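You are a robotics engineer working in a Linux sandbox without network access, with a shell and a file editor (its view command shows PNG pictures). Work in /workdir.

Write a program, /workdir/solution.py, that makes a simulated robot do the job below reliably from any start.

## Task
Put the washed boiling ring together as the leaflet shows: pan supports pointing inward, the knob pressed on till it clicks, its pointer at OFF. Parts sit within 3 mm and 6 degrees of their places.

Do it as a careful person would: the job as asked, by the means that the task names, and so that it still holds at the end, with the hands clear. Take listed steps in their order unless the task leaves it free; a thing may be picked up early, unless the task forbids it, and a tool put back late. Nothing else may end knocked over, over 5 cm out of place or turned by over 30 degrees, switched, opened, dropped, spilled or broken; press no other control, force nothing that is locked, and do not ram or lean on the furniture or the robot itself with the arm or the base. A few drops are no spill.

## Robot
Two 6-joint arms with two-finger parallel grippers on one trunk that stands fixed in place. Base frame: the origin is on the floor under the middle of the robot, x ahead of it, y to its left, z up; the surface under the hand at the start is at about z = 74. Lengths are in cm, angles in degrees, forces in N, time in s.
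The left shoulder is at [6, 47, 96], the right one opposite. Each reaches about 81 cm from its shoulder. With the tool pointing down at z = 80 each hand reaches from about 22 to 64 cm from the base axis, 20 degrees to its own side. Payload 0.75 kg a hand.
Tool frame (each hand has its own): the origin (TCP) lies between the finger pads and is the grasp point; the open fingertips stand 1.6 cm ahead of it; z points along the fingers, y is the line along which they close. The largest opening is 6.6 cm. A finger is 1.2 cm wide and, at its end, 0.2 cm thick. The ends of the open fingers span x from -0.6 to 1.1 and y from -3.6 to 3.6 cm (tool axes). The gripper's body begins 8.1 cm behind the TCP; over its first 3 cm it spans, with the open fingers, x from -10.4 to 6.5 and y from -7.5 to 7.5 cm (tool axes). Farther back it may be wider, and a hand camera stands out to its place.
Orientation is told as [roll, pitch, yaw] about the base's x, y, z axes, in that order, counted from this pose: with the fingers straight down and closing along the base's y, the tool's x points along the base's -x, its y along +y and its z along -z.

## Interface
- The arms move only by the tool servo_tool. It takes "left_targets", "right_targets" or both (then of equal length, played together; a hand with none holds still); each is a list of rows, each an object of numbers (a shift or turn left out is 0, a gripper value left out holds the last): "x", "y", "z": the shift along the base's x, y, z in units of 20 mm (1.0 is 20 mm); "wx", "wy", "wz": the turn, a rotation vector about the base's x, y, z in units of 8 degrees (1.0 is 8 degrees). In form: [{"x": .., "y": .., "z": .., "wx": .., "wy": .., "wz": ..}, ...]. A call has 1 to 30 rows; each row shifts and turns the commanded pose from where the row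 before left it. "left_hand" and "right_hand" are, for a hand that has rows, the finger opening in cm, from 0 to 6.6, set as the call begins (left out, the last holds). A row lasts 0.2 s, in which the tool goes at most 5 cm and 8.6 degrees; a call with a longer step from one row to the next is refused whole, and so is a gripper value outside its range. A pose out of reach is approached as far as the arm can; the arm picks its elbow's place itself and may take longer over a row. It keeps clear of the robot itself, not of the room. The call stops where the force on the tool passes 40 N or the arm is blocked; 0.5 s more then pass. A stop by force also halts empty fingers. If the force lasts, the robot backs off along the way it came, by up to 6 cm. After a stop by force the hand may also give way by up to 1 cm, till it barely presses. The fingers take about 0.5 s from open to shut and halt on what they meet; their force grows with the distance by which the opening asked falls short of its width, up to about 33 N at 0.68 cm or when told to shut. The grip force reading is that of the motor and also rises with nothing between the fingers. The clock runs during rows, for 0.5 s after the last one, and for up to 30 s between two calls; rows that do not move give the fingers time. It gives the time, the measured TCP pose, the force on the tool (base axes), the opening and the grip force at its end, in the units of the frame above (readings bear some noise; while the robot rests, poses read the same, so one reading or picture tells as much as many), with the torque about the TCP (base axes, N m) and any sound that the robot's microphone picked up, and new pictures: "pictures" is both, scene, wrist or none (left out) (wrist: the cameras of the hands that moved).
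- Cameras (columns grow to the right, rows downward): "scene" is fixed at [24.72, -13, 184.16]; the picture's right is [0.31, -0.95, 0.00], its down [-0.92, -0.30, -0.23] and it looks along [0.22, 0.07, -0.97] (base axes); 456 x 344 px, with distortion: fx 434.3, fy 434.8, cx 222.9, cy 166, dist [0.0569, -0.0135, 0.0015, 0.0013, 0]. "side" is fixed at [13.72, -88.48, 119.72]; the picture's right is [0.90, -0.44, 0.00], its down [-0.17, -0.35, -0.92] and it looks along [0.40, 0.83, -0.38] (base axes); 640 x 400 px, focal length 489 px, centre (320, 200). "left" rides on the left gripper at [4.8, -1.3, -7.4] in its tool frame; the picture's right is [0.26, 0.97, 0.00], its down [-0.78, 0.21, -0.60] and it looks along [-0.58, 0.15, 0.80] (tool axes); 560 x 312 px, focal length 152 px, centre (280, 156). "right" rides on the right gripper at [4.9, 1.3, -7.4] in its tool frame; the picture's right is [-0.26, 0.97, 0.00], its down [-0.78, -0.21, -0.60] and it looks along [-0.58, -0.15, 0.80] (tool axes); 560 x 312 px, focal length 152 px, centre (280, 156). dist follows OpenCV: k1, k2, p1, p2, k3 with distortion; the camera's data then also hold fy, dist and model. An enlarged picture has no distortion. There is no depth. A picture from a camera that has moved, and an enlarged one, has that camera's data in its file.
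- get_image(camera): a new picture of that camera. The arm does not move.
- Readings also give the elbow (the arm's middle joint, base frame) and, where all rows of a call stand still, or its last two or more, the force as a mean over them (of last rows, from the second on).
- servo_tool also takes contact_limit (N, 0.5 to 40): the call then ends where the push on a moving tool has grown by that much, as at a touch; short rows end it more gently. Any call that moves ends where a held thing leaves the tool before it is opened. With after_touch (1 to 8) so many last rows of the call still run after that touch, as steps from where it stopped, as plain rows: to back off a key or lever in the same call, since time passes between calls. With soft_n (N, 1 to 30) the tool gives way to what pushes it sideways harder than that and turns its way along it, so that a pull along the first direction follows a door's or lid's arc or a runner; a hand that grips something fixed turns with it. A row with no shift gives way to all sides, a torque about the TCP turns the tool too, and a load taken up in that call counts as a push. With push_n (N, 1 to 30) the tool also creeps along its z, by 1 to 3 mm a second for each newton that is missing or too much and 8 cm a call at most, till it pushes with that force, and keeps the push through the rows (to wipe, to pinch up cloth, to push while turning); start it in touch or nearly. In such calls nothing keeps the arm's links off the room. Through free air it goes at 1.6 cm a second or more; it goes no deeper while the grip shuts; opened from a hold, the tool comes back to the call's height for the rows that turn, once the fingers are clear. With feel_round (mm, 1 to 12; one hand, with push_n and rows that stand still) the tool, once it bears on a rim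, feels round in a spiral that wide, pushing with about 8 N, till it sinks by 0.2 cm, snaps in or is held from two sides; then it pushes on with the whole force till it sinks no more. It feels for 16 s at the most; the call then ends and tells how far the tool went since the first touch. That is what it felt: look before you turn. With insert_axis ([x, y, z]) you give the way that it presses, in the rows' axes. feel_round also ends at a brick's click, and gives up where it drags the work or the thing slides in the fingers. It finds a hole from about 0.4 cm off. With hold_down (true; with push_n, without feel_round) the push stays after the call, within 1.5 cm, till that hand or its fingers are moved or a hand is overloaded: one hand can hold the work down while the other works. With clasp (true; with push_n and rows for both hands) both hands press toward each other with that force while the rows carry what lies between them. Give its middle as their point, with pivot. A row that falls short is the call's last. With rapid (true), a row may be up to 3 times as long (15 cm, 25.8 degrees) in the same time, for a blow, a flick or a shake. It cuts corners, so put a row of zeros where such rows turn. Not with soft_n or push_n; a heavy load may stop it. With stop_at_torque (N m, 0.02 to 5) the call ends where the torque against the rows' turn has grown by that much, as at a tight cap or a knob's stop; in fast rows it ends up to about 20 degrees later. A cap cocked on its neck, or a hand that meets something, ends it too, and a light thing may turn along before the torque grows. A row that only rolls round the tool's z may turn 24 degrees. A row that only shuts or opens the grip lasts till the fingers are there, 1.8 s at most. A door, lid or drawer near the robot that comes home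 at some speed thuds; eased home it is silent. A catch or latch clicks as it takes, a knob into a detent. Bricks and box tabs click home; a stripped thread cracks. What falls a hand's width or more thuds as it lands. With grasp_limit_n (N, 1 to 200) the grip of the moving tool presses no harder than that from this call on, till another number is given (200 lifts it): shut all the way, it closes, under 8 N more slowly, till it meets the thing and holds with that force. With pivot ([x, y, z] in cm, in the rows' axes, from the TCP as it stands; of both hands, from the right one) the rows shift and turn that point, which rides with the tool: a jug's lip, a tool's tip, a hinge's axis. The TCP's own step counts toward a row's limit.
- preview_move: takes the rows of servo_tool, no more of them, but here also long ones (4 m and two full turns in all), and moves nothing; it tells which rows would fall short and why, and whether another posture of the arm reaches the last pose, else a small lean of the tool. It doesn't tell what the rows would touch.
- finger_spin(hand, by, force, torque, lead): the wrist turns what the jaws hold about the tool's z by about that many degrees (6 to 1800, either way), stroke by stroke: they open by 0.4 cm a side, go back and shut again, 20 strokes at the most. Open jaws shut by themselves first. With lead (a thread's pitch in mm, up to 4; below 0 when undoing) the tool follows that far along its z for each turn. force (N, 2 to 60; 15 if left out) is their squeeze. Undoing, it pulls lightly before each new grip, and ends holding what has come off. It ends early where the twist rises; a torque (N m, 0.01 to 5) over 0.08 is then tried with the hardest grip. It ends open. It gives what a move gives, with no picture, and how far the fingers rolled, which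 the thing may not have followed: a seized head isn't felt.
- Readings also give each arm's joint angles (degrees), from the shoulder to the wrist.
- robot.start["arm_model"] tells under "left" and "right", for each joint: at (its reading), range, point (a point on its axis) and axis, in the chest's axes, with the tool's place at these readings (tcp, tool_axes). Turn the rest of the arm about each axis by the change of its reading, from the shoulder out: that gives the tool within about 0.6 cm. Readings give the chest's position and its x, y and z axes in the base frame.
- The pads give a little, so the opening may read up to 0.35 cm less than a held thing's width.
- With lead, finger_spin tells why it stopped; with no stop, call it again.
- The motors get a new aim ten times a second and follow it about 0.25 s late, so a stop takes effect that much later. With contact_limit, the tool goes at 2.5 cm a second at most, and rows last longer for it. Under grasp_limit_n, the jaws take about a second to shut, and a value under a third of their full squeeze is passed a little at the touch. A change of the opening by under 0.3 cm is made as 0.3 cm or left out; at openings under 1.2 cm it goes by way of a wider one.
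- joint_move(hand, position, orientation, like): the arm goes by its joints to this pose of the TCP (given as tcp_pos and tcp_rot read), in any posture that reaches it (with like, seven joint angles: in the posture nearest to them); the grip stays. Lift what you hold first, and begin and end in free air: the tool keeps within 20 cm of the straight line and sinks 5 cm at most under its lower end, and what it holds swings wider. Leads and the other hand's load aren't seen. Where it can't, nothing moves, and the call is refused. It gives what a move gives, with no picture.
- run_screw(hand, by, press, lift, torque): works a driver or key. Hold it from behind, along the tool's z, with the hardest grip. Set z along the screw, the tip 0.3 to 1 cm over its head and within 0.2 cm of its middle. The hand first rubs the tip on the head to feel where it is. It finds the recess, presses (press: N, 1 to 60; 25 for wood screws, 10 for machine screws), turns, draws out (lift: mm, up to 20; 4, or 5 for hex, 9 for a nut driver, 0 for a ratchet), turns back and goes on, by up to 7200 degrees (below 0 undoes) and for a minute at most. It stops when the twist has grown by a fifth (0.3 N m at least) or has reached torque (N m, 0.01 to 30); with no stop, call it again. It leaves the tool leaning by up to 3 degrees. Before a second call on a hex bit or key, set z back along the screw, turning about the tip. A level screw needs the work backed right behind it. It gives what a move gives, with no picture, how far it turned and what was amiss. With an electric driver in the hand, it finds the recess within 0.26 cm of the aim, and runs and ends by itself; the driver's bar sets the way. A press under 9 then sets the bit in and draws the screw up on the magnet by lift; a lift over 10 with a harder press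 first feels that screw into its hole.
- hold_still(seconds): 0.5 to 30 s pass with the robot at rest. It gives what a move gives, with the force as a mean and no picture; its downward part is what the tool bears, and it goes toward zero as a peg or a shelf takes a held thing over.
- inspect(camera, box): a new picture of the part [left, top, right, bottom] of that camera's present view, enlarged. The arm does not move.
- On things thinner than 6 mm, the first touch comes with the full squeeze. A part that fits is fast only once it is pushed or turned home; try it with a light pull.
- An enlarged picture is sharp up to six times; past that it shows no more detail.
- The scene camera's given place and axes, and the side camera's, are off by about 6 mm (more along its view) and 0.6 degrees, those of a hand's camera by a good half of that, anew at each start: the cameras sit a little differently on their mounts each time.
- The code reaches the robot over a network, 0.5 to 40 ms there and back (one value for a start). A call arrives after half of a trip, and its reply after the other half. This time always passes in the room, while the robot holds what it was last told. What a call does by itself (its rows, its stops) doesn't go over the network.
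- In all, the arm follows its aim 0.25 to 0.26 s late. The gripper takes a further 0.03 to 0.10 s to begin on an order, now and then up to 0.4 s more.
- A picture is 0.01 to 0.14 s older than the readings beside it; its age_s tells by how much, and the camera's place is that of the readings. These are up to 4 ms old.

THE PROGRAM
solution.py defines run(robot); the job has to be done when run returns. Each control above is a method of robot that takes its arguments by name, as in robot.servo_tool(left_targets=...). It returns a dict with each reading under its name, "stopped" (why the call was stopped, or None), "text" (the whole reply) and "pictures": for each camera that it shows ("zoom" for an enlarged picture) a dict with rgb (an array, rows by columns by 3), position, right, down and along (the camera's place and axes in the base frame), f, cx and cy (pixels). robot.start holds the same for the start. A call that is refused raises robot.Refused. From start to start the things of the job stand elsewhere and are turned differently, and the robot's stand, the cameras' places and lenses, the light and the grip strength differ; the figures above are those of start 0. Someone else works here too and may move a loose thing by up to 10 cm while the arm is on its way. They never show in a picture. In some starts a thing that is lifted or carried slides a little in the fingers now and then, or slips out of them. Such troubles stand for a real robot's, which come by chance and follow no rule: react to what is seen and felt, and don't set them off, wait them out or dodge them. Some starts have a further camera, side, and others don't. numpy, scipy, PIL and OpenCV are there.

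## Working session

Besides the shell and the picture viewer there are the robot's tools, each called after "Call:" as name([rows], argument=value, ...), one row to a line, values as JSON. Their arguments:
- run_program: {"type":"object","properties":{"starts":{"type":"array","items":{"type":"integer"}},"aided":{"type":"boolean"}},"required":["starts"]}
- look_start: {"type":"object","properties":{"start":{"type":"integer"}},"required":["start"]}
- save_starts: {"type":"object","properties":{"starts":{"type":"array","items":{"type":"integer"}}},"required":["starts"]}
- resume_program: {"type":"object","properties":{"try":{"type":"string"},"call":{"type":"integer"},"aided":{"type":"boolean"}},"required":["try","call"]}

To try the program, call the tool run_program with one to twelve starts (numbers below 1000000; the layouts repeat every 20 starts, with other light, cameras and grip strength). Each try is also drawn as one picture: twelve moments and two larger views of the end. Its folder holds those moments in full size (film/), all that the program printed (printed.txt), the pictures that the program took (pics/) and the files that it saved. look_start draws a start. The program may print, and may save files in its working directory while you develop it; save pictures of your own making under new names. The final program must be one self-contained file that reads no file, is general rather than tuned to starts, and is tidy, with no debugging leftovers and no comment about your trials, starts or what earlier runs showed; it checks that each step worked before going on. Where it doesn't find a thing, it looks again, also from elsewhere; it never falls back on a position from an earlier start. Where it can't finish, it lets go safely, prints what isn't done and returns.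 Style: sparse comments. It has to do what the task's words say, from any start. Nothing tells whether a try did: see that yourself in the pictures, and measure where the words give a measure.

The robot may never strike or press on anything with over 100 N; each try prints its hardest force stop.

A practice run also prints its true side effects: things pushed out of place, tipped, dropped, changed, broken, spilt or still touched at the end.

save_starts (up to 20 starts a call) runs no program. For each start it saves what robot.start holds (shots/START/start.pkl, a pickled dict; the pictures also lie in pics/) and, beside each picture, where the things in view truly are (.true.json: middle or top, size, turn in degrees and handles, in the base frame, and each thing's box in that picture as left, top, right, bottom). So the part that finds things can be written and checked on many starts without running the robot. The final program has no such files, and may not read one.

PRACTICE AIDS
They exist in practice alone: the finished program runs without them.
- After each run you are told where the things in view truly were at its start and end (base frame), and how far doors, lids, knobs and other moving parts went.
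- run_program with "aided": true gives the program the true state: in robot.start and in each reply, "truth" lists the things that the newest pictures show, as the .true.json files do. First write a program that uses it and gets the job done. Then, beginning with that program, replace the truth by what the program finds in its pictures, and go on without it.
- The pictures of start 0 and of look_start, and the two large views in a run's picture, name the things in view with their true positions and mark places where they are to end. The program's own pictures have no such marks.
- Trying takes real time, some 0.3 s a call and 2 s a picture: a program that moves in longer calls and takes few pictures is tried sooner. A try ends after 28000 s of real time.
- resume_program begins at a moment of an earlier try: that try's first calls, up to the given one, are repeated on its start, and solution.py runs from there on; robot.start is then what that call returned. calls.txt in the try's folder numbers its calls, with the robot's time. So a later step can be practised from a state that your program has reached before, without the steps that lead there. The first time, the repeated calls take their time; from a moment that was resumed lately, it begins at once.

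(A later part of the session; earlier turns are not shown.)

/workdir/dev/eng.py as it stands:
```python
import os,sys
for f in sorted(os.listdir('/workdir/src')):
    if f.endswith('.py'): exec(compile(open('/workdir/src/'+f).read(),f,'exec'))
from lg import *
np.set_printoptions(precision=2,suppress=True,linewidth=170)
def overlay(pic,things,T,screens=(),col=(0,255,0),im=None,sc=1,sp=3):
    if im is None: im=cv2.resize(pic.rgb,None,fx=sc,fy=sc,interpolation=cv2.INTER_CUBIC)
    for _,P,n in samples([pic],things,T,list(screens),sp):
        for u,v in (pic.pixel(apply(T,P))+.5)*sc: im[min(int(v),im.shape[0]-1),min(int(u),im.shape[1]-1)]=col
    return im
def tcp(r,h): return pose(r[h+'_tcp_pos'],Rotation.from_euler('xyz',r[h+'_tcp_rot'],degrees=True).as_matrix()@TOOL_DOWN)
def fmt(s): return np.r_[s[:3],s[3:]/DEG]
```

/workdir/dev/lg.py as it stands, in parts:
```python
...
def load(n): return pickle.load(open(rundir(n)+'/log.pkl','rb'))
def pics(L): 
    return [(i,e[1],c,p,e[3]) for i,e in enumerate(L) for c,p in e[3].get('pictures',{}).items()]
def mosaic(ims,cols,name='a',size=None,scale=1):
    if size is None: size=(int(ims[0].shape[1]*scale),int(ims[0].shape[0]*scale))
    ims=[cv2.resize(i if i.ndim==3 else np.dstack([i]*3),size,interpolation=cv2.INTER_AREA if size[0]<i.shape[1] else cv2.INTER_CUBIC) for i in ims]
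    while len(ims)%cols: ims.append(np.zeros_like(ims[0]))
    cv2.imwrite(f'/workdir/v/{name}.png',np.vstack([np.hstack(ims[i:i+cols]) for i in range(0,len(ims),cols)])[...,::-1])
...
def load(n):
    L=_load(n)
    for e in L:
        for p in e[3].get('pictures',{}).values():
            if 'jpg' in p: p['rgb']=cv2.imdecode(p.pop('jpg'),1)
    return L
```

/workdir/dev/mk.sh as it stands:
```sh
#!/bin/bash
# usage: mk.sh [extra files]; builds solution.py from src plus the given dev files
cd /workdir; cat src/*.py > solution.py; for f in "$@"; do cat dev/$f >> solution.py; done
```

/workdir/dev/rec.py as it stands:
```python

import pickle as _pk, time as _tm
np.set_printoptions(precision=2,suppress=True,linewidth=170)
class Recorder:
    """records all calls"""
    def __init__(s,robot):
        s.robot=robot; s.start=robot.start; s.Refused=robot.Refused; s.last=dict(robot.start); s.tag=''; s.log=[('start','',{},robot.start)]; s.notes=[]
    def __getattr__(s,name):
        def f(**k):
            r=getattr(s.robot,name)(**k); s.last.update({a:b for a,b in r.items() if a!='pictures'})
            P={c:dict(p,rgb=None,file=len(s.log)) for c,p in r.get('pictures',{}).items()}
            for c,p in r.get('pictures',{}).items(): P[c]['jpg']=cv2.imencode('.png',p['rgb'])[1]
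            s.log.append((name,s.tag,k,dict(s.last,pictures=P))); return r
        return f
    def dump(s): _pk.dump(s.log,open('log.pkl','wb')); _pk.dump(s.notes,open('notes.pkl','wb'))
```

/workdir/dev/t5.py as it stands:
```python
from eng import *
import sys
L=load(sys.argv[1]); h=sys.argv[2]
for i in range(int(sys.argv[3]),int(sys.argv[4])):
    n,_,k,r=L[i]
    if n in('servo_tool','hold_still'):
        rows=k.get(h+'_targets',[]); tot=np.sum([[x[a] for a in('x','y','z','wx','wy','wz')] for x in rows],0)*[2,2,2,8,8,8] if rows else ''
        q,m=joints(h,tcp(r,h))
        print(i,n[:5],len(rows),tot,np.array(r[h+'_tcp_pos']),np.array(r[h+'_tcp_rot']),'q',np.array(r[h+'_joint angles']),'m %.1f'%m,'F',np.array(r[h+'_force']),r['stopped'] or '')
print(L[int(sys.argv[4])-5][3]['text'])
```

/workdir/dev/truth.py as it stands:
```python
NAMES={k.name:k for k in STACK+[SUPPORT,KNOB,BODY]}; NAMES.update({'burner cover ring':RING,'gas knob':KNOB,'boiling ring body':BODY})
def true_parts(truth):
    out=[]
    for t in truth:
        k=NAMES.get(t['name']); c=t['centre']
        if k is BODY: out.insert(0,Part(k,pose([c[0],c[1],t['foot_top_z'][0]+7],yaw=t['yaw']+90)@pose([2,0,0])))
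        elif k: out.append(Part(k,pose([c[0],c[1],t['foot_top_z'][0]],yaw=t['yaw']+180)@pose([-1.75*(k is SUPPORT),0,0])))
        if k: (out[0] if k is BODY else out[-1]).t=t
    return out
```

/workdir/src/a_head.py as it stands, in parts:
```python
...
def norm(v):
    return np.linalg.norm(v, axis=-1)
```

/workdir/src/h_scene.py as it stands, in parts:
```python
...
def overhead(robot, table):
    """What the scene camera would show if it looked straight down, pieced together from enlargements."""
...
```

```bash
cd /workdir; cat runs/017_start3/dbg.txt | cut -c1-400
```

```text
right hand would fall short: row 14, 15, 16, 17, 18, 19, 20, 21, 22, 23, 24, 25, 26, 27, 28, 29, 30 (row 14: the arm would meet the robot's body; short by 0.5 cm and 0.0 degrees; no clear posture reaches the last pose from here)
0 0 0  20.9body  24.4body  20.6body  19.2body  in reach  in reach  41.3ched
0 0 -10  20.9body  24.4body  20.6body  19.2body  in reach  in reach  in reach
0 0 -20  20.9body  24.4body  20.6body  19.2body  in reach  in reach  in reach
0 0 -30  20.9body  24.5body  20.6body  19.1body  in reach  in reach  in reach
0 0 -40  28.4ture  24.4body  21.3body  19.5body  16.9body  in reach  in reach
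150 0 0  28.3body  27.7body  23.1body  20.9body  in reach  37.2ched  41.5ched
150 0 -10  28.3body  27.7body  23.1body  20.9body  in reach  in reach  in reach
150 0 -20  28.3body  27.7body  23.1body  20.9body  in reach  in reach  in reach
150 0 -30  28.3body  27.7body  23.1body  20.9body  in reach  in reach  in reach
150 0 -40  28.3body  27.7body  23.1body  21.7body  17.9body  in reach  in reach
150 28 0  37.3der)  32.1body  32.1body  21.7body  44.1 arm  42.6der)  43.9der)
150 28 -10  28.3body  32.1body  32.1body  21.7body  in reach  in reach  in reach
150 28 -20  28.5body  32.1body  32.1body  21.7body  in reach  in reach  in reach
150 28 -30  28.3body  32.1body  32.1body  21.7body  in reach  in reach  in reach
150 28 -40  27.7body  32.1body  32.1body  24.3body  17.9body  in reach   6.9der)
90 0 0  23.9body  25.2body  23.7body  22.2body  in reach  36.5ched  41.3ched
90 0 -10  23.9body  25.2body  23.7body  22.2body  in reach  in reach  in reach
90 0 -20  23.9body  25.2body  23.7body  22.2body  in reach  in reach  in reach
90 0 -30  24.3body  25.2body  23.7body  22.2body  in reach  in reach  in reach
90 0 -40  27.0ture  25.2body  23.9body  22.4body  18.4body  in reach  in reach
0 -30 0  30.7body  28.1body  27.7body  19.9body  in reach  in reach  in reach
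0 -30 -10  30.7body  28.7body  27.7body  19.9body  in reach  in reach  in reach
0 -30 -20  30.2body  28.7body  27.7body  19.9body  in reach  in reach  in reach
0 -30 -30  36.7der)  28.1body  27.7body  19.9body  in reach  in reach  in reach
0 -30 -40  42.0der)  37.2der)  28.9der)  24.5body  18.7body  12.7body   8.5der)
```

```bash
cd /workdir/dev; cat > t7.py <<'E'
from eng import *
import sys
for n,h in (('016_start2','left'),('016_start1','right')):
    L=load(n)
    for i in range(len(L)-9,len(L)):
        nm,_,k,r=L[i]
        if nm in('servo_tool','hold_still'):
            rows=k.get(h+'_targets',[]); tot=np.sum([[x[a] for a in('x','y','z','wx','wy','wz')] for x in rows],0)*[2,2,2,8,8,8] if rows else ''
            print(i,nm[:5],len(rows),tot,r['time'],np.array(r[h+'_tcp_pos']),r[h+'_finger_gap'],r[h+'_grip_force'],r['stopped'] or '')
    print(L[-1][3]['text'][-700:]); print([k for k in L[-1][3]])
E
python t7.py; cat /workdir/runs/016_start1/printed.txt | tail -3; ls /workdir/runs/016_start1 /workdir/runs/016_start1/film
```

```text
110 servo 3 [-0.64 -0.17 -0.61  0.29  0.99 -0.11] 171.5 [63.4  24.37 78.95] 4.38 0.0 
111 servo 3 [ 0.06 -0.1   0.05 -0.13 -0.26 -0.09] 172.6 [63.38 24.3  78.93] 4.38 0.1 
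112 servo 3 [ 0.05  0.02  0.02  0.21 -0.19 -0.27] 173.7 [63.51 24.27 78.94] 4.38 0.0 
113 servo 4 [0. 0. 0. 0. 0. 0.] 175.2 [63.5  24.27 78.93] 2.48 32.8 
114 servo 10 [ 0.45 -0.17  4.9  -0.81 -1.64  0.32] 177.8 [63.33 24.35 81.32] 2.48 32.6 
115 hold_ 0  178.8 [63.34 24.33 81.37] 2.48 32.8 
118 servo 9 [-0.59  0.14 10.23 -0.13 -0.06 -0.41] 181.9 [63.19 24.26 91.83] 0.0 24.0 stopped in row 9 (left hand): the held thing left the tool; the commanded pose is now the measured one
t_finger_gap: 0.0
left_grip_force: 24.0
left_joint angles: [23.4, 37.9, 0.0, 64.7, -6.8, 50.4, 16.9]
left_elbow: [27.21, 37.8, 116.0]
right_tcp_pos: [20.53, -50.05, 107.8]
right_tcp_rot: [-1.0, -3.7, -1.9]
right_force: [-0.5, 0.2, -0.6]
right_wrist_torque: [-0.02, 0.03, 0.01]
right_finger_gap: 6.61
right_grip_force: 0.0
right_joint angles: [-11.5, -42.6, 0.0, 121.8, -0.3, 97.0, -9.7]
right_elbow: [-9.62, -43.79, 122.1]
left joints allow a turn about the tool's z of: [190.0, -150.0]
chest position: [-0.0, -0.0, 96.0]
chest axes: [[1.0, 0.0, 0.0], [0.0, 1.0, 0.0], [0.0, 0.0, 1.0]]
heard: thud
stopped in row 9 (left hand): the held thing left the tool; the commanded pose is now the measured one
['stopped', 'text', 'time', 'left_tcp_pos', 'left_tcp_rot', 'left_force', 'left_wrist_torque', 'left_finger_gap', 'left_grip_force', 'left_joint angles', 'left_elbow', 'right_tcp_pos', 'right_tcp_rot', 'right_force', 'right_wrist_torque', 'right_finger_gap', 'right_grip_force', 'right_joint angles', 'right_elbow', 'chest position', 'chest axes', 'truth', 'pictures', 'arm_model', 'taken', "left joints allow a turn about the tool's z of", "right joints allow a turn about the tool's z of", '2.48 times; it has an f, cx and cy of its own', '2.47 times; it has an f, cx and cy of its own', '2.49 times; it has an f, cx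 and cy of its own', '2.50 times; it has an f, cx and cy of its own', 'left_mean force', 'right_mean force', '2.80 times; it has an f, cx and cy of its own', '2.81 times; it has an f, cx and cy of its own', '2.83 times; it has an f, cx and cy of its own', '2.84 times; it has an f, cx and cy of its own', '1.94 times; it has an f, cx and cy of its own', '1.69 times; it has an f, cx and cy of its own', '1.61 times; it has an f, cx and cy of its own', '1.77 times; it has an f, cx and cy of its own', '2.40 times; it has an f, cx and cy of its own', '2.01 times; it has an f, cx and cy of its own', '1.70 times; it has an f, cx and cy of its own', 'heard', 'stopped in row 9 (left hand)']
531 servo 4 [ 1.68  0.18 -0.58  0.03 -0.31 -0.02] 707.6 [ 63.3  -12.84  79.32] 6.36 0.0 
532 servo 6 [ 1.34  0.37 -1.02 -0.41 -0.02 -0.4 ] 709.4 [ 64.58 -12.52  78.17] 6.36 0.1 
533 servo 4 [0. 0. 0. 0. 0. 0.] 710.9 [ 64.72 -12.54  78.2 ] 4.37 28.2 
534 servo 10 [ 0.1  -0.01  4.5   0.24 -0.64 -0.11] 713.4 [ 64.56 -12.79  80.07] 4.37 27.6 
535 hold_ 0  714.4 [ 64.56 -12.8   80.1 ] 4.37 28.4 
538 servo 15 [-0.42 -1.08 18.85 -0.15 -1.42 -1.86] 717.0 [ 64.85 -12.77  87.74] 0.0 21.7 stopped in row 6 (right hand): the held thing left the tool; the commanded pose is now the measured one
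01]
left_finger_gap: 2.96
left_grip_force: 0.0
left_joint angles: [-12.4, -42.1, 0.0, 122.5, 1.4, 99.4, -11.7]
left_elbow: [-9.31, 43.61, 122.19]
right_tcp_pos: [64.85, -12.77, 87.74]
right_tcp_rot: [-3.6, -47.3, 26.0]
right_force: [-3.8, -1.9, 0.1]
right_wrist_torque: [0.08, -0.04, 0.03]
right_finger_gap: 0.0
right_grip_force: 21.7
right_joint angles: [32.7, 46.2, 0.0, 65.7, -22.3, 22.9, 25.2]
right_elbow: [27.7, -33.1, 112.51]
right joints allow a turn about the tool's z of: [150.0, -200.0]
chest position: [0.0, 0.01, 95.98]
chest axes: [[1.0, 0.0, 0.0], [0.0, 1.0, 0.0], [0.0, 0.0, 1.0]]
stopped in row 6 (right hand): the held thing left the tool; the commanded pose is now the measured one
['stopped', 'text', 'time', 'left_tcp_pos', 'left_tcp_rot', 'left_force', 'left_wrist_torque', 'left_finger_gap', 'left_grip_force', 'left_joint angles', 'left_elbow', 'right_tcp_pos', 'right_tcp_rot', 'right_force', 'right_wrist_torque', 'right_finger_gap', 'right_grip_force', 'right_joint angles', 'right_elbow', 'chest position', 'chest axes', 'truth', 'pictures', 'arm_model', 'taken', "left joints allow a turn about the tool's z of", "right joints allow a turn about the tool's z of", '2.52 times; it has an f, cx and cy of its own', '2.51 times; it has an f, cx and cy of its own', 'left_mean force', 'right_mean force', '2.81 times; it has an f, cx and cy of its own', '2.84 times; it has an f, cx and cy of its own', '2.83 times; it has an f, cx and cy of its own', '1.82 times; it has an f, cx and cy of its own', '1.65 times; it has an f, cx and cy of its own', '1.61 times; it has an f, cx and cy of its own', '1.68 times; it has an f, cx and cy of its own', '2.20 times; it has an f, cx and cy of its own', '2.03 times; it has an f, cx and cy of its own', '1.69 times; it has an f, cx and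 cy of its own', '1.63 times; it has an f, cx and cy of its own', '2.32 times; it has an f, cx and cy of its own', '2.07 times; it has an f, cx and cy of its own', '1.73 times; it has an f, cx and cy of its own', '1.77 times; it has an f, cx and cy of its own', '1.85 times; it has an f, cx and cy of its own', '2.21 times; it has an f, cx and cy of its own', '2.99 times; it has an f, cx and cy of its own', '2.08 times; it has an f, cx and cy of its own', '1.75 times; it has an f, cx and cy of its own', '1.62 times; it has an f, cx and cy of its own', '1.74 times; it has an f, cx and cy of its own', '3.84 times; it has an f, cx and cy of its own', '3.37 times; it has an f, cx and cy of its own', '2.86 times; it has an f, cx and cy of its own', '2.22 times; it has an f, cx and cy of its own', '2.49 times; it has an f, cx and cy of its own', '2.35 times; it has an f, cx and cy of its own', '3.39 times; it has an f, cx and cy of its own', '3.71 times; it has an f, cx and cy of its own', '3.80 times; it has an f, cx and cy of its own', '2.17 times; it has an f, cx and cy of its own', '2.64 times; it has an f, cx and cy of its own', '2.89 times; it has an f, cx and cy of its own', '3.35 times; it has an f, cx and cy of its own', '3.76 times; it has an f, cx and cy of its own', '1.94 times; it has an f, cx and cy of its own', '1.88 times; it has an f, cx and cy of its own', '2.00 times; it has an f, cx and cy of its own', '3.97 times; it has an f, cx and cy of its own', '1.99 times; it has an f, cx and cy of its own', '1.97 times; it has an f, cx and cy of its own', '1.64 times; it has an f, cx and cy of its own', '2.24 times; it has an f, cx and cy of its own', '1.93 times; it has an f, cx and cy of its own', '2.15 times; it has an f, cx and cy of its own', '1.96 times; it has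 an f, cx and cy of its own', 'stopped in row 6 (right hand)']
    raise Trouble(f"the {self.hand} arm stopped: {self.reply['stopped']}")
<run_path>.Trouble: the right arm stopped: stopped in row 6 (right hand): the held thing left the tool; the commanded pose is now the measured one
 cpu 71
/workdir/runs/016_start1:
calls.txt
dbg.txt
film
film.png
log.pkl
notes.pkl
pics
printed.txt
solution.py

/workdir/runs/016_start1/film:
00_0s.png
01_39s.png
02_68s.png
03_108s.png
04_139s.png
05_178s.png
06_224s.png
07_282s.png
08_351s.png
09_488s.png
10_609s.png
11_717s.png
```

```bash
cd /workdir/dev; cat > t8.py <<'E'
from eng import *
class Replay:
    def __init__(s,L): s.q=[e for e in L if e[1]=='survey']
    def get_image(s,**k): return s.q.pop(0)[3]
    inspect=get_image
ims=[overhead(Replay(load(f'014_start{i}')),74).rgb for i in (0,1,2,4,5,8)]
mosaic(ims,2,scale=.75)
E
python t8.py
```

```text
(no output)
```

View /workdir/v/a.png

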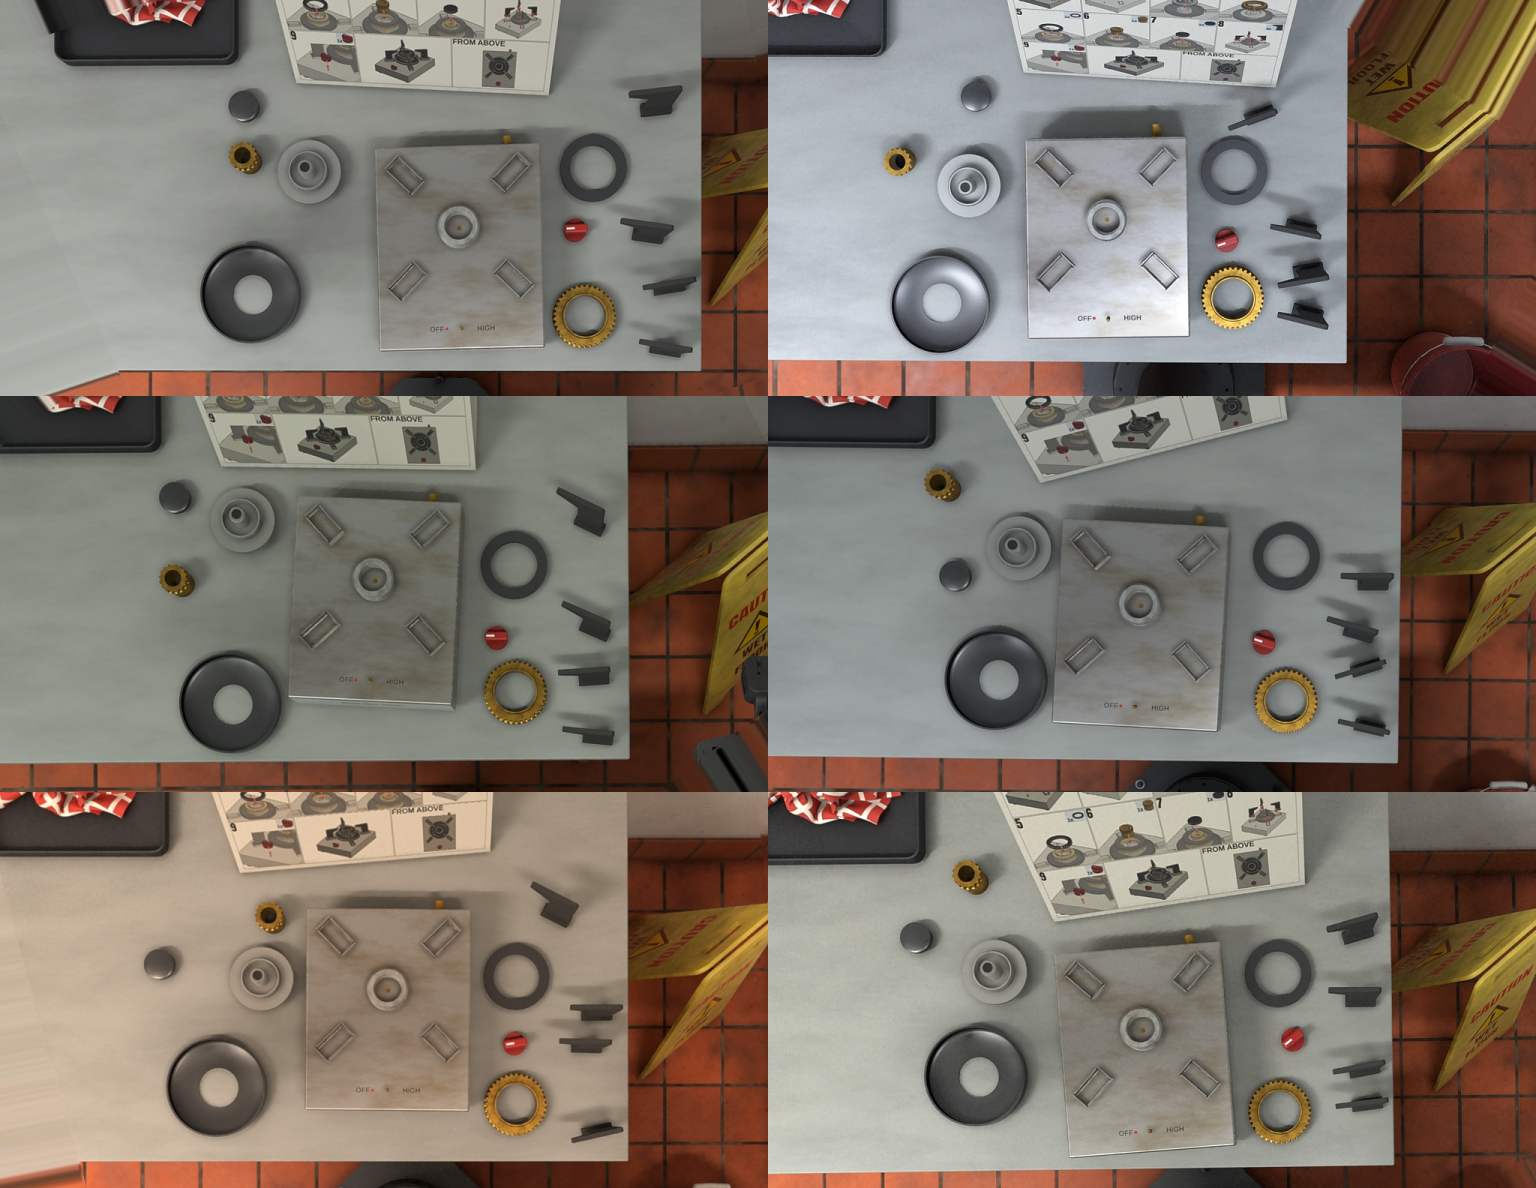

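```bash
cd /workdir/runs; for d in 015_start0 016_start0 016_start1 016_start2 016_start3; do echo $d $(stat -c %y $d/solution.py | cut -c12-19) $(stat -c %y $d/dbg.txt| cut -c12-19) $(stat -c %y $d/pics/$(ls $d/pics | head -1)| cut -c12-19) $(stat -c %y $d/pics/$(ls $d/pics | tail -1)| cut -c12-19) $(wc -l < $d/calls.txt); done; du -sh .; df -h /workdir | tail -1; grep -h SOUND */dbg.txt | head; cat 016_start0/dbg.txt | cut -c1-150 | head -14
```

```text
015_start0 02:59:05 03:09:45 00:00:00 00:00:00 488
016_start0 03:13:51 03:15:35 00:00:00 00:00:00 54
016_start1 03:13:51 03:25:40 00:00:00 00:00:00 538
016_start2 03:13:51 03:16:43 00:00:00 00:00:00 118
016_start3 03:13:51 03:17:31 00:00:00 00:00:00 162
1.3G	.
/dev/vda        252G  2.8G   79G   4% /
   body #28 m=0.90 n=976 d[-0.2 1.0 0.2 -2.4 1.4 0.7]
   body #28 m=0.88 n=969 d[0.1 0.2 -0.0 0.5 -0.1 0.4]
   body #28 m=0.89 n=1019 d[-0.2 -0.1 0.1 -0.3 0.5 -0.1]
CAL left [-0.97 0.07 0.07 2.68 0.91 -0.26] [46.36 -8.89 80.90] tilt 0.0 yaw 1.6 true [46.80 -9.07 81.00] tilt 0.0 yaw 1.0
   body #44 m=0.84 n=958 d[1.1 -1.0 -0.3 -2.7 -1.7 -0.2]
   body #44 m=0.74 n=882 d[-0.0 0.1 0.1 0.2 0.2 0.1]
   body #44 m=0.85 n=1081 d[0.0 -0.3 -0.2 -0.8 -0.0 -0.1]
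CAL right [-0.65 -0.27 0.17 3.54 -0.76 -2.03] [46.72 -8.62 80.85] tilt 0.0 yaw 1.6 true [46.80 -9.07 81.00] tilt 0.0 yaw 1.0
TAKE drip dish left lean 21 w 0.3 at [36.82 26.16 73.85] tilt 0.0 yaw 130.2 #46 t=105
   part #50 m=0.86 n=455 d[-0.1 -0.1 0.1 -0.3 0.0 0.0] [-8.83 35.04 -6.94] tilt 0.2 yaw 128.6  TRUE c[-8.99 34.93 -6.10] err[0.16 0.11 0.06] tilt 0
   #54 see_part FAILED m=0.03 n=473
Traceback (most recent call last):
  File "solution.py", line 1257, in run
    try: _main(_R)
```

```bash
cd /workdir/dev; python t5.py 016_start1 right 214 224 | head -8; python t5.py 016_start1 right 399 406 | head -5; cat > x5.py <<'E'
def tr(R,name):
    r=R.get_image(camera='right'); B=[49.4,10.63]
    return [(t['centre'],t['tilt']) for t in r['truth'] if t['name']==name and norm(np.array(t['centre'][:2])-B)<13]
def _main(R):
    print(R.start['right_tcp_pos'],tr(R,'pan support'))
    r=R.servo_tool(right_targets=[{}]*5,push_n=8,feel_round=3,insert_axis=[0,0,-1])
    print(r['text']); print(tr(R,'pan support'))
    r=R.hold_still(seconds=1); print(r['right_tcp_pos'],r['right_force'])
    r=R.servo_tool(right_targets=[{}]*5,right_hand=6.4);print(r['right_tcp_pos'],r['right_force'],tr(R,'pan support'))
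E
./mk.sh rec.py truth.py dbg.py x5.py; cat ../runs/016_start1/calls.txt | sed -n '400,403p'
```

```text
214 servo 3 [ 0.01  0.11  0.08  0.44 -0.09  0.05] [50.34  8.07 88.9 ] [ -3.8 -46.2  36.5] q [ 56.1  54.7   0.   46.4 -28.9  39.   37.2] m 2.8 F [ 7.6 14.3 -3.8] 
215 servo 3 [-0.41  0.2   0.19 -0.04  0.23  0.1 ] [50.24  8.12 88.81] [ -3.1 -46.   35.9] q [ 56.1  54.7   0.   46.5 -28.3  39.   37.2] m 2.8 F [ 9.  14.5 -5.2] 
216 servo 5 [-0.11 -0.16 -2.8  -1.88  1.25  0.  ] [50.16  7.87 88.26] [ -3.4 -45.2  35.9] q [ 56.1  54.9   0.   46.8 -28.3  39.3  37.4] m 2.9 F [-4.8 -9.6  0.9] 
217 hold_ 0  [50.16  7.88 88.25] [ -3.4 -45.2  35.9] q [ 56.1  54.9   0.   46.8 -28.3  39.3  37.4] m 2.9 F [-5.4 -7.8 -0.5] 
220 servo 4 [0. 0. 0. 0. 0. 0.] [50.16  7.92 88.29] [ -3.4 -45.3  35.8] q [ 56.1  54.9   0.   46.7 -28.4  39.4  37.5] m 2.8 F [-4.3 -8.1  1.2] 
221 servo 10 [-2.04 -1.33  5.08  1.14 -0.7  -0.07] [48.13  6.73 91.65] [ -3.3 -45.3  35.5] q [ 57.2  46.9   0.   55.6 -30.   39.2  40. ] m 4.5 F [ 8.5 13.9 -2. ] 
222 hold_ 0  [48.12  6.73 91.67] [ -3.3 -45.4  35.5] q [ 57.2  46.8   0.   55.6 -30.   39.2  40. ] m 4.5 F [ 8.6 14.5 -1.9] 
1.74 times; it has an f, cx and cy of its own
399 servo 3 [-0.07 -0.08 -0.12 -0.21  0.44 -0.16] [56.59  3.56 86.21] [ -6.  -47.4  51.7] q [45.3 55.2  0.  51.5 -3.1 25.7 -1.6] m 3.5 F [-6.1 -6.8 -1.7] 
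400 servo 3 [ 0.26 -0.26  0.    0.04  0.04 -0.34] [56.64  3.51 86.2 ] [ -6.1 -47.4  51.6] q [45.3 55.2  0.  51.5 -3.5 25.7 -1.1] m 3.5 F [-5.4 -5.4 -1.3] 
401 servo 5 [-0.13 -0.13 -1.59 -0.89  0.89 -0.  ] [56.53  3.54 85.55] [ -6.  -47.1  51.9] q [45.4 55.7  0.  51.7 -2.9 25.3 -1.9] m 3.4 F [-7.1 -8.   1.9] 
402 hold_ 0  [56.53  3.54 85.55] [ -6.1 -47.1  51.9] q [45.4 55.7  0.  51.6 -2.9 25.3 -1.8] m 3.4 F [-7.  -7.8  1.4] 
405 servo 4 [ 0.16 -0.04  3.72  1.71 -1.46  0.47] [56.48  3.42 86.2 ] [ -5.7 -47.1  51.8] q [45.2 54.9  0.  51.9 -2.  26.  -2.8] m 3.6 F [12.1 13.9 -7.9] 
400 536.1 s servo_tool
401 537.6 s servo_tool
402 538.6 s hold_still
403 538.6 s get_image
```

Call:
resume_program(try="016_start1", call=401, aided=true)

```text
start 1: the program ran to its end; ended at 559 s after 6 calls; force stops 0; side effects: ring dish is still touched; picture: runs/018_start1/film.png
truly, at the start (base frame, cm): boiling ring body middle [47.4, 10.6, 78.5], turned -89.0 degrees; pan support middle [33.5, -20.6, 78.1], turned -104.0 degrees; pan support middle [39.9, -20.7, 78.1], turned -80.0 degrees; pan support middle [47.6, -19.4, 78.1], turned -102.0 degrees; pan support middle [65.4, -12.6, 78.1], turned -70.0 degrees; drip dish middle [34.3, 38.8, 74.9], turned 122.0 degrees; burner head middle [54.2, 33.8, 76.5], turned -93.0 degrees; large flame crown middle [35.7, -9.8, 75.1], turned -90.0 degrees; burner cover ring middle [56.5, -10.0, 74.4], turned -90.0 degrees; small flame crown middle [58.1, 45.3, 75.7], turned 67.0 degrees; burner cap middle [68.9, 32.9, 74.8], turned -126.0 degrees; gas knob middle [45.0, -8.8, 75.1], turned -71.0 degrees
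truly, at the end (base frame, cm): boiling ring body middle [47.4, 10.6, 78.5], turned -89.0 degrees; pan support middle [56.5, 3.8, 85.1], turned -44.0 degrees; pan support middle [39.9, -20.7, 78.1], turned -80.0 degrees; pan support middle [42.5, 3.4, 85.1], turned -134.0 degrees; pan support middle [65.4, -12.6, 78.1], turned -70.0 degrees; drip dish middle [49.3, 10.7, 81.9], turned 148.0 degrees; burner head middle [49.4, 10.7, 83.9], turned -119.0 degrees; large flame crown middle [49.4, 10.8, 84.9], turned -88.0 degrees; burner cover ring middle [49.3, 10.9, 85.8], turned -129.0 degrees; small flame crown middle [49.3, 10.7, 85.5], turned 29.0 degrees; burner cap middle [49.3, 10.7, 87.4], turned -165.0 degrees; gas knob middle [45.0, -8.8, 75.1], turned -71.0 degrees; boiling ring leaflet middle [81.4, 3.6, 87.3], turned -93.0 degrees
done cpu 0
```

```bash
cd /workdir; cat runs/018_start1/dbg.txt | cut -c1-400
```

```text
[56.53, 3.57, 85.53] [([56.4, 3.7, 85.8], 0), ([42.5, 3.4, 85.1], 0)]
time: 555.4
left_tcp_pos: [19.66, 49.51, 107.35]
left_tcp_rot: [-1.6, -1.7, 0.8]
left_force: [0.3, 0.2, -0.1]
left_mean force: [0.08, -0.01, 0.05]
left_wrist_torque: [0.03, 0.02, 0.0]
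left_finger_gap: 6.57
left_grip_force: 0.0
left_joint angles: [-13.2, -43.0, 0.0, 122.8, 2.0, 98.9, -12.2]
left_elbow: [-9.71, 43.32, 122.0]
right_tcp_pos: [56.68, 3.61, 84.69]
right_tcp_rot: [-5.5, -48.3, 52.6]
right_force: [5.8, 5.4, 6.4]
right_mean force: [-0.62, -0.82, 7.35]
right_wrist_torque: [-0.08, -0.07, -0.14]
right_finger_gap: 4.37
right_grip_force: 28.2
right_joint angles: [44.9, 56.4, 0.0, 52.5, 0.5, 22.6, -5.6]
right_elbow: [26.01, -26.98, 107.69]
right joints allow a turn about the tool's z of: [180.0, -170.0]
the right tool went since the first touch: [0.08, 0.06, -0.14]
chest position: [-0.01, 0.01, 95.98]
chest axes: [[1.0, 0.0, 0.0002], [0.0, 1.0, 0.0], [-0.0002, 0.0, 1.0]]
[([56.5, 3.8, 85.2], 0), ([42.5, 3.4, 85.1], 0)]
[56.67, 3.6, 84.69] [5.8, 7.3, 6.6]
[56.57, 3.33, 84.2] [2.8, 1.9, 3.8] [([56.5, 3.8, 85.1], 0), ([42.5, 3.4, 85.1], 0)]
```

```bash
cd /workdir/dev; cat > x5.py <<'E'
def tr(R,name):
    r=R.get_image(camera='right'); R.inspect(camera='right',box=[170,90,390,215])
    return [(t['centre'],t['tilt'],t['yaw']) for t in r['truth'] if t['name'] in name]
def _main(R):
    N=('burner cover ring','large flame crown')
    print(R.start['right_tcp_pos'],tr(R,N))
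    for g in (2.05,2.5,3.3):
        r=R.servo_tool(right_targets=[{}]*4,right_hand=g);print(g,r['right_finger_gap'],r['right_tcp_pos'],r['right_force'],tr(R,N))
    r=R.servo_tool(right_targets=[dict(x=-.102,y=-.066,z=.254)]*10);print(r['right_tcp_pos'],tr(R,N))
E
./mk.sh rec.py truth.py dbg.py x5.py
```

```text
(no output)
```

Call:
resume_program(try="016_start1", call=219, aided=true)

```text
start 1: the program ran to its end; ended at 309 s after 14 calls; force stops 0; side effects: none; picture: runs/019_start1/film.png
truly, at the start (base frame, cm): boiling ring body middle [47.4, 10.6, 78.5], turned -89.0 degrees; pan support middle [33.5, -20.6, 78.1], turned -104.0 degrees; pan support middle [39.9, -20.7, 78.1], turned -80.0 degrees; pan support middle [47.6, -19.4, 78.1], turned -102.0 degrees; pan support middle [65.4, -12.6, 78.1], turned -70.0 degrees; drip dish middle [34.3, 38.8, 74.9], turned 122.0 degrees; burner head middle [54.2, 33.8, 76.5], turned -93.0 degrees; large flame crown middle [35.7, -9.8, 75.1], turned -90.0 degrees; burner cover ring middle [56.5, -10.0, 74.4], turned -90.0 degrees; small flame crown middle [58.1, 45.3, 75.7], turned 67.0 degrees; burner cap middle [68.9, 32.9, 74.8], turned -126.0 degrees; gas knob middle [45.0, -8.8, 75.1], turned -71.0 degrees
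truly, at the end (base frame, cm): boiling ring body middle [47.4, 10.6, 78.5], turned -89.0 degrees; pan support middle [33.5, -20.6, 78.1], turned -104.0 degrees; pan support middle [39.9, -20.7, 78.1], turned -80.0 degrees; pan support middle [47.6, -19.4, 78.1], turned -102.0 degrees; pan support middle [65.4, -12.6, 78.1], turned -70.0 degrees; drip dish middle [49.3, 10.7, 81.9], turned 148.0 degrees; burner head middle [49.4, 10.6, 83.9], turned -119.0 degrees; large flame crown middle [49.4, 10.7, 84.9], turned -89.0 degrees; burner cover ring middle [49.4, 10.6, 85.9], turned -129.0 degrees; small flame crown middle [58.1, 45.3, 75.7], turned 67.0 degrees; burner cap middle [68.9, 32.9, 74.8], turned -126.0 degrees; gas knob middle [45.0, -8.8, 75.1], turned -71.0 degrees; boiling ring leaflet middle [81.4, 3.6, 87.3], turned -93.0 degrees
done cpu 0
```

```bash
cd /workdir; cat runs/019_start1/dbg.txt | cut -c1-400; cd dev; python -c "
from eng import *
L=load('019_start1'); mosaic([p['rgb'] for i,_,c,p,r in pics(L) if c=='zoom' and i>0],2,scale=1.2)"
```

```text
[50.18, 7.92, 88.25] [([49.4, 10.6, 84.9], 0, -89.0), ([49.4, 10.5, 86.2], 0, -129.0)]
2.05 2.08 [50.19, 7.93, 88.28] [-4.7, -7.7, 1.0] [([49.4, 10.7, 84.9], 0, -89.0), ([49.4, 10.6, 85.9], 0, -129.0)]
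2.5 2.48 [50.19, 7.94, 88.27] [-3.8, -6.4, 1.4] [([49.4, 10.7, 84.9], 0, -89.0), ([49.4, 10.6, 85.9], 0, -129.0)]
3.3 3.28 [50.24, 7.96, 88.3] [1.2, 1.2, 1.4] [([49.4, 10.7, 84.9], 0, -89.0), ([49.4, 10.6, 85.9], 0, -129.0)]
[48.34, 6.82, 91.77] [([49.4, 10.7, 84.9], 0, -89.0), ([49.4, 10.6, 85.9], 0, -129.0)]
```

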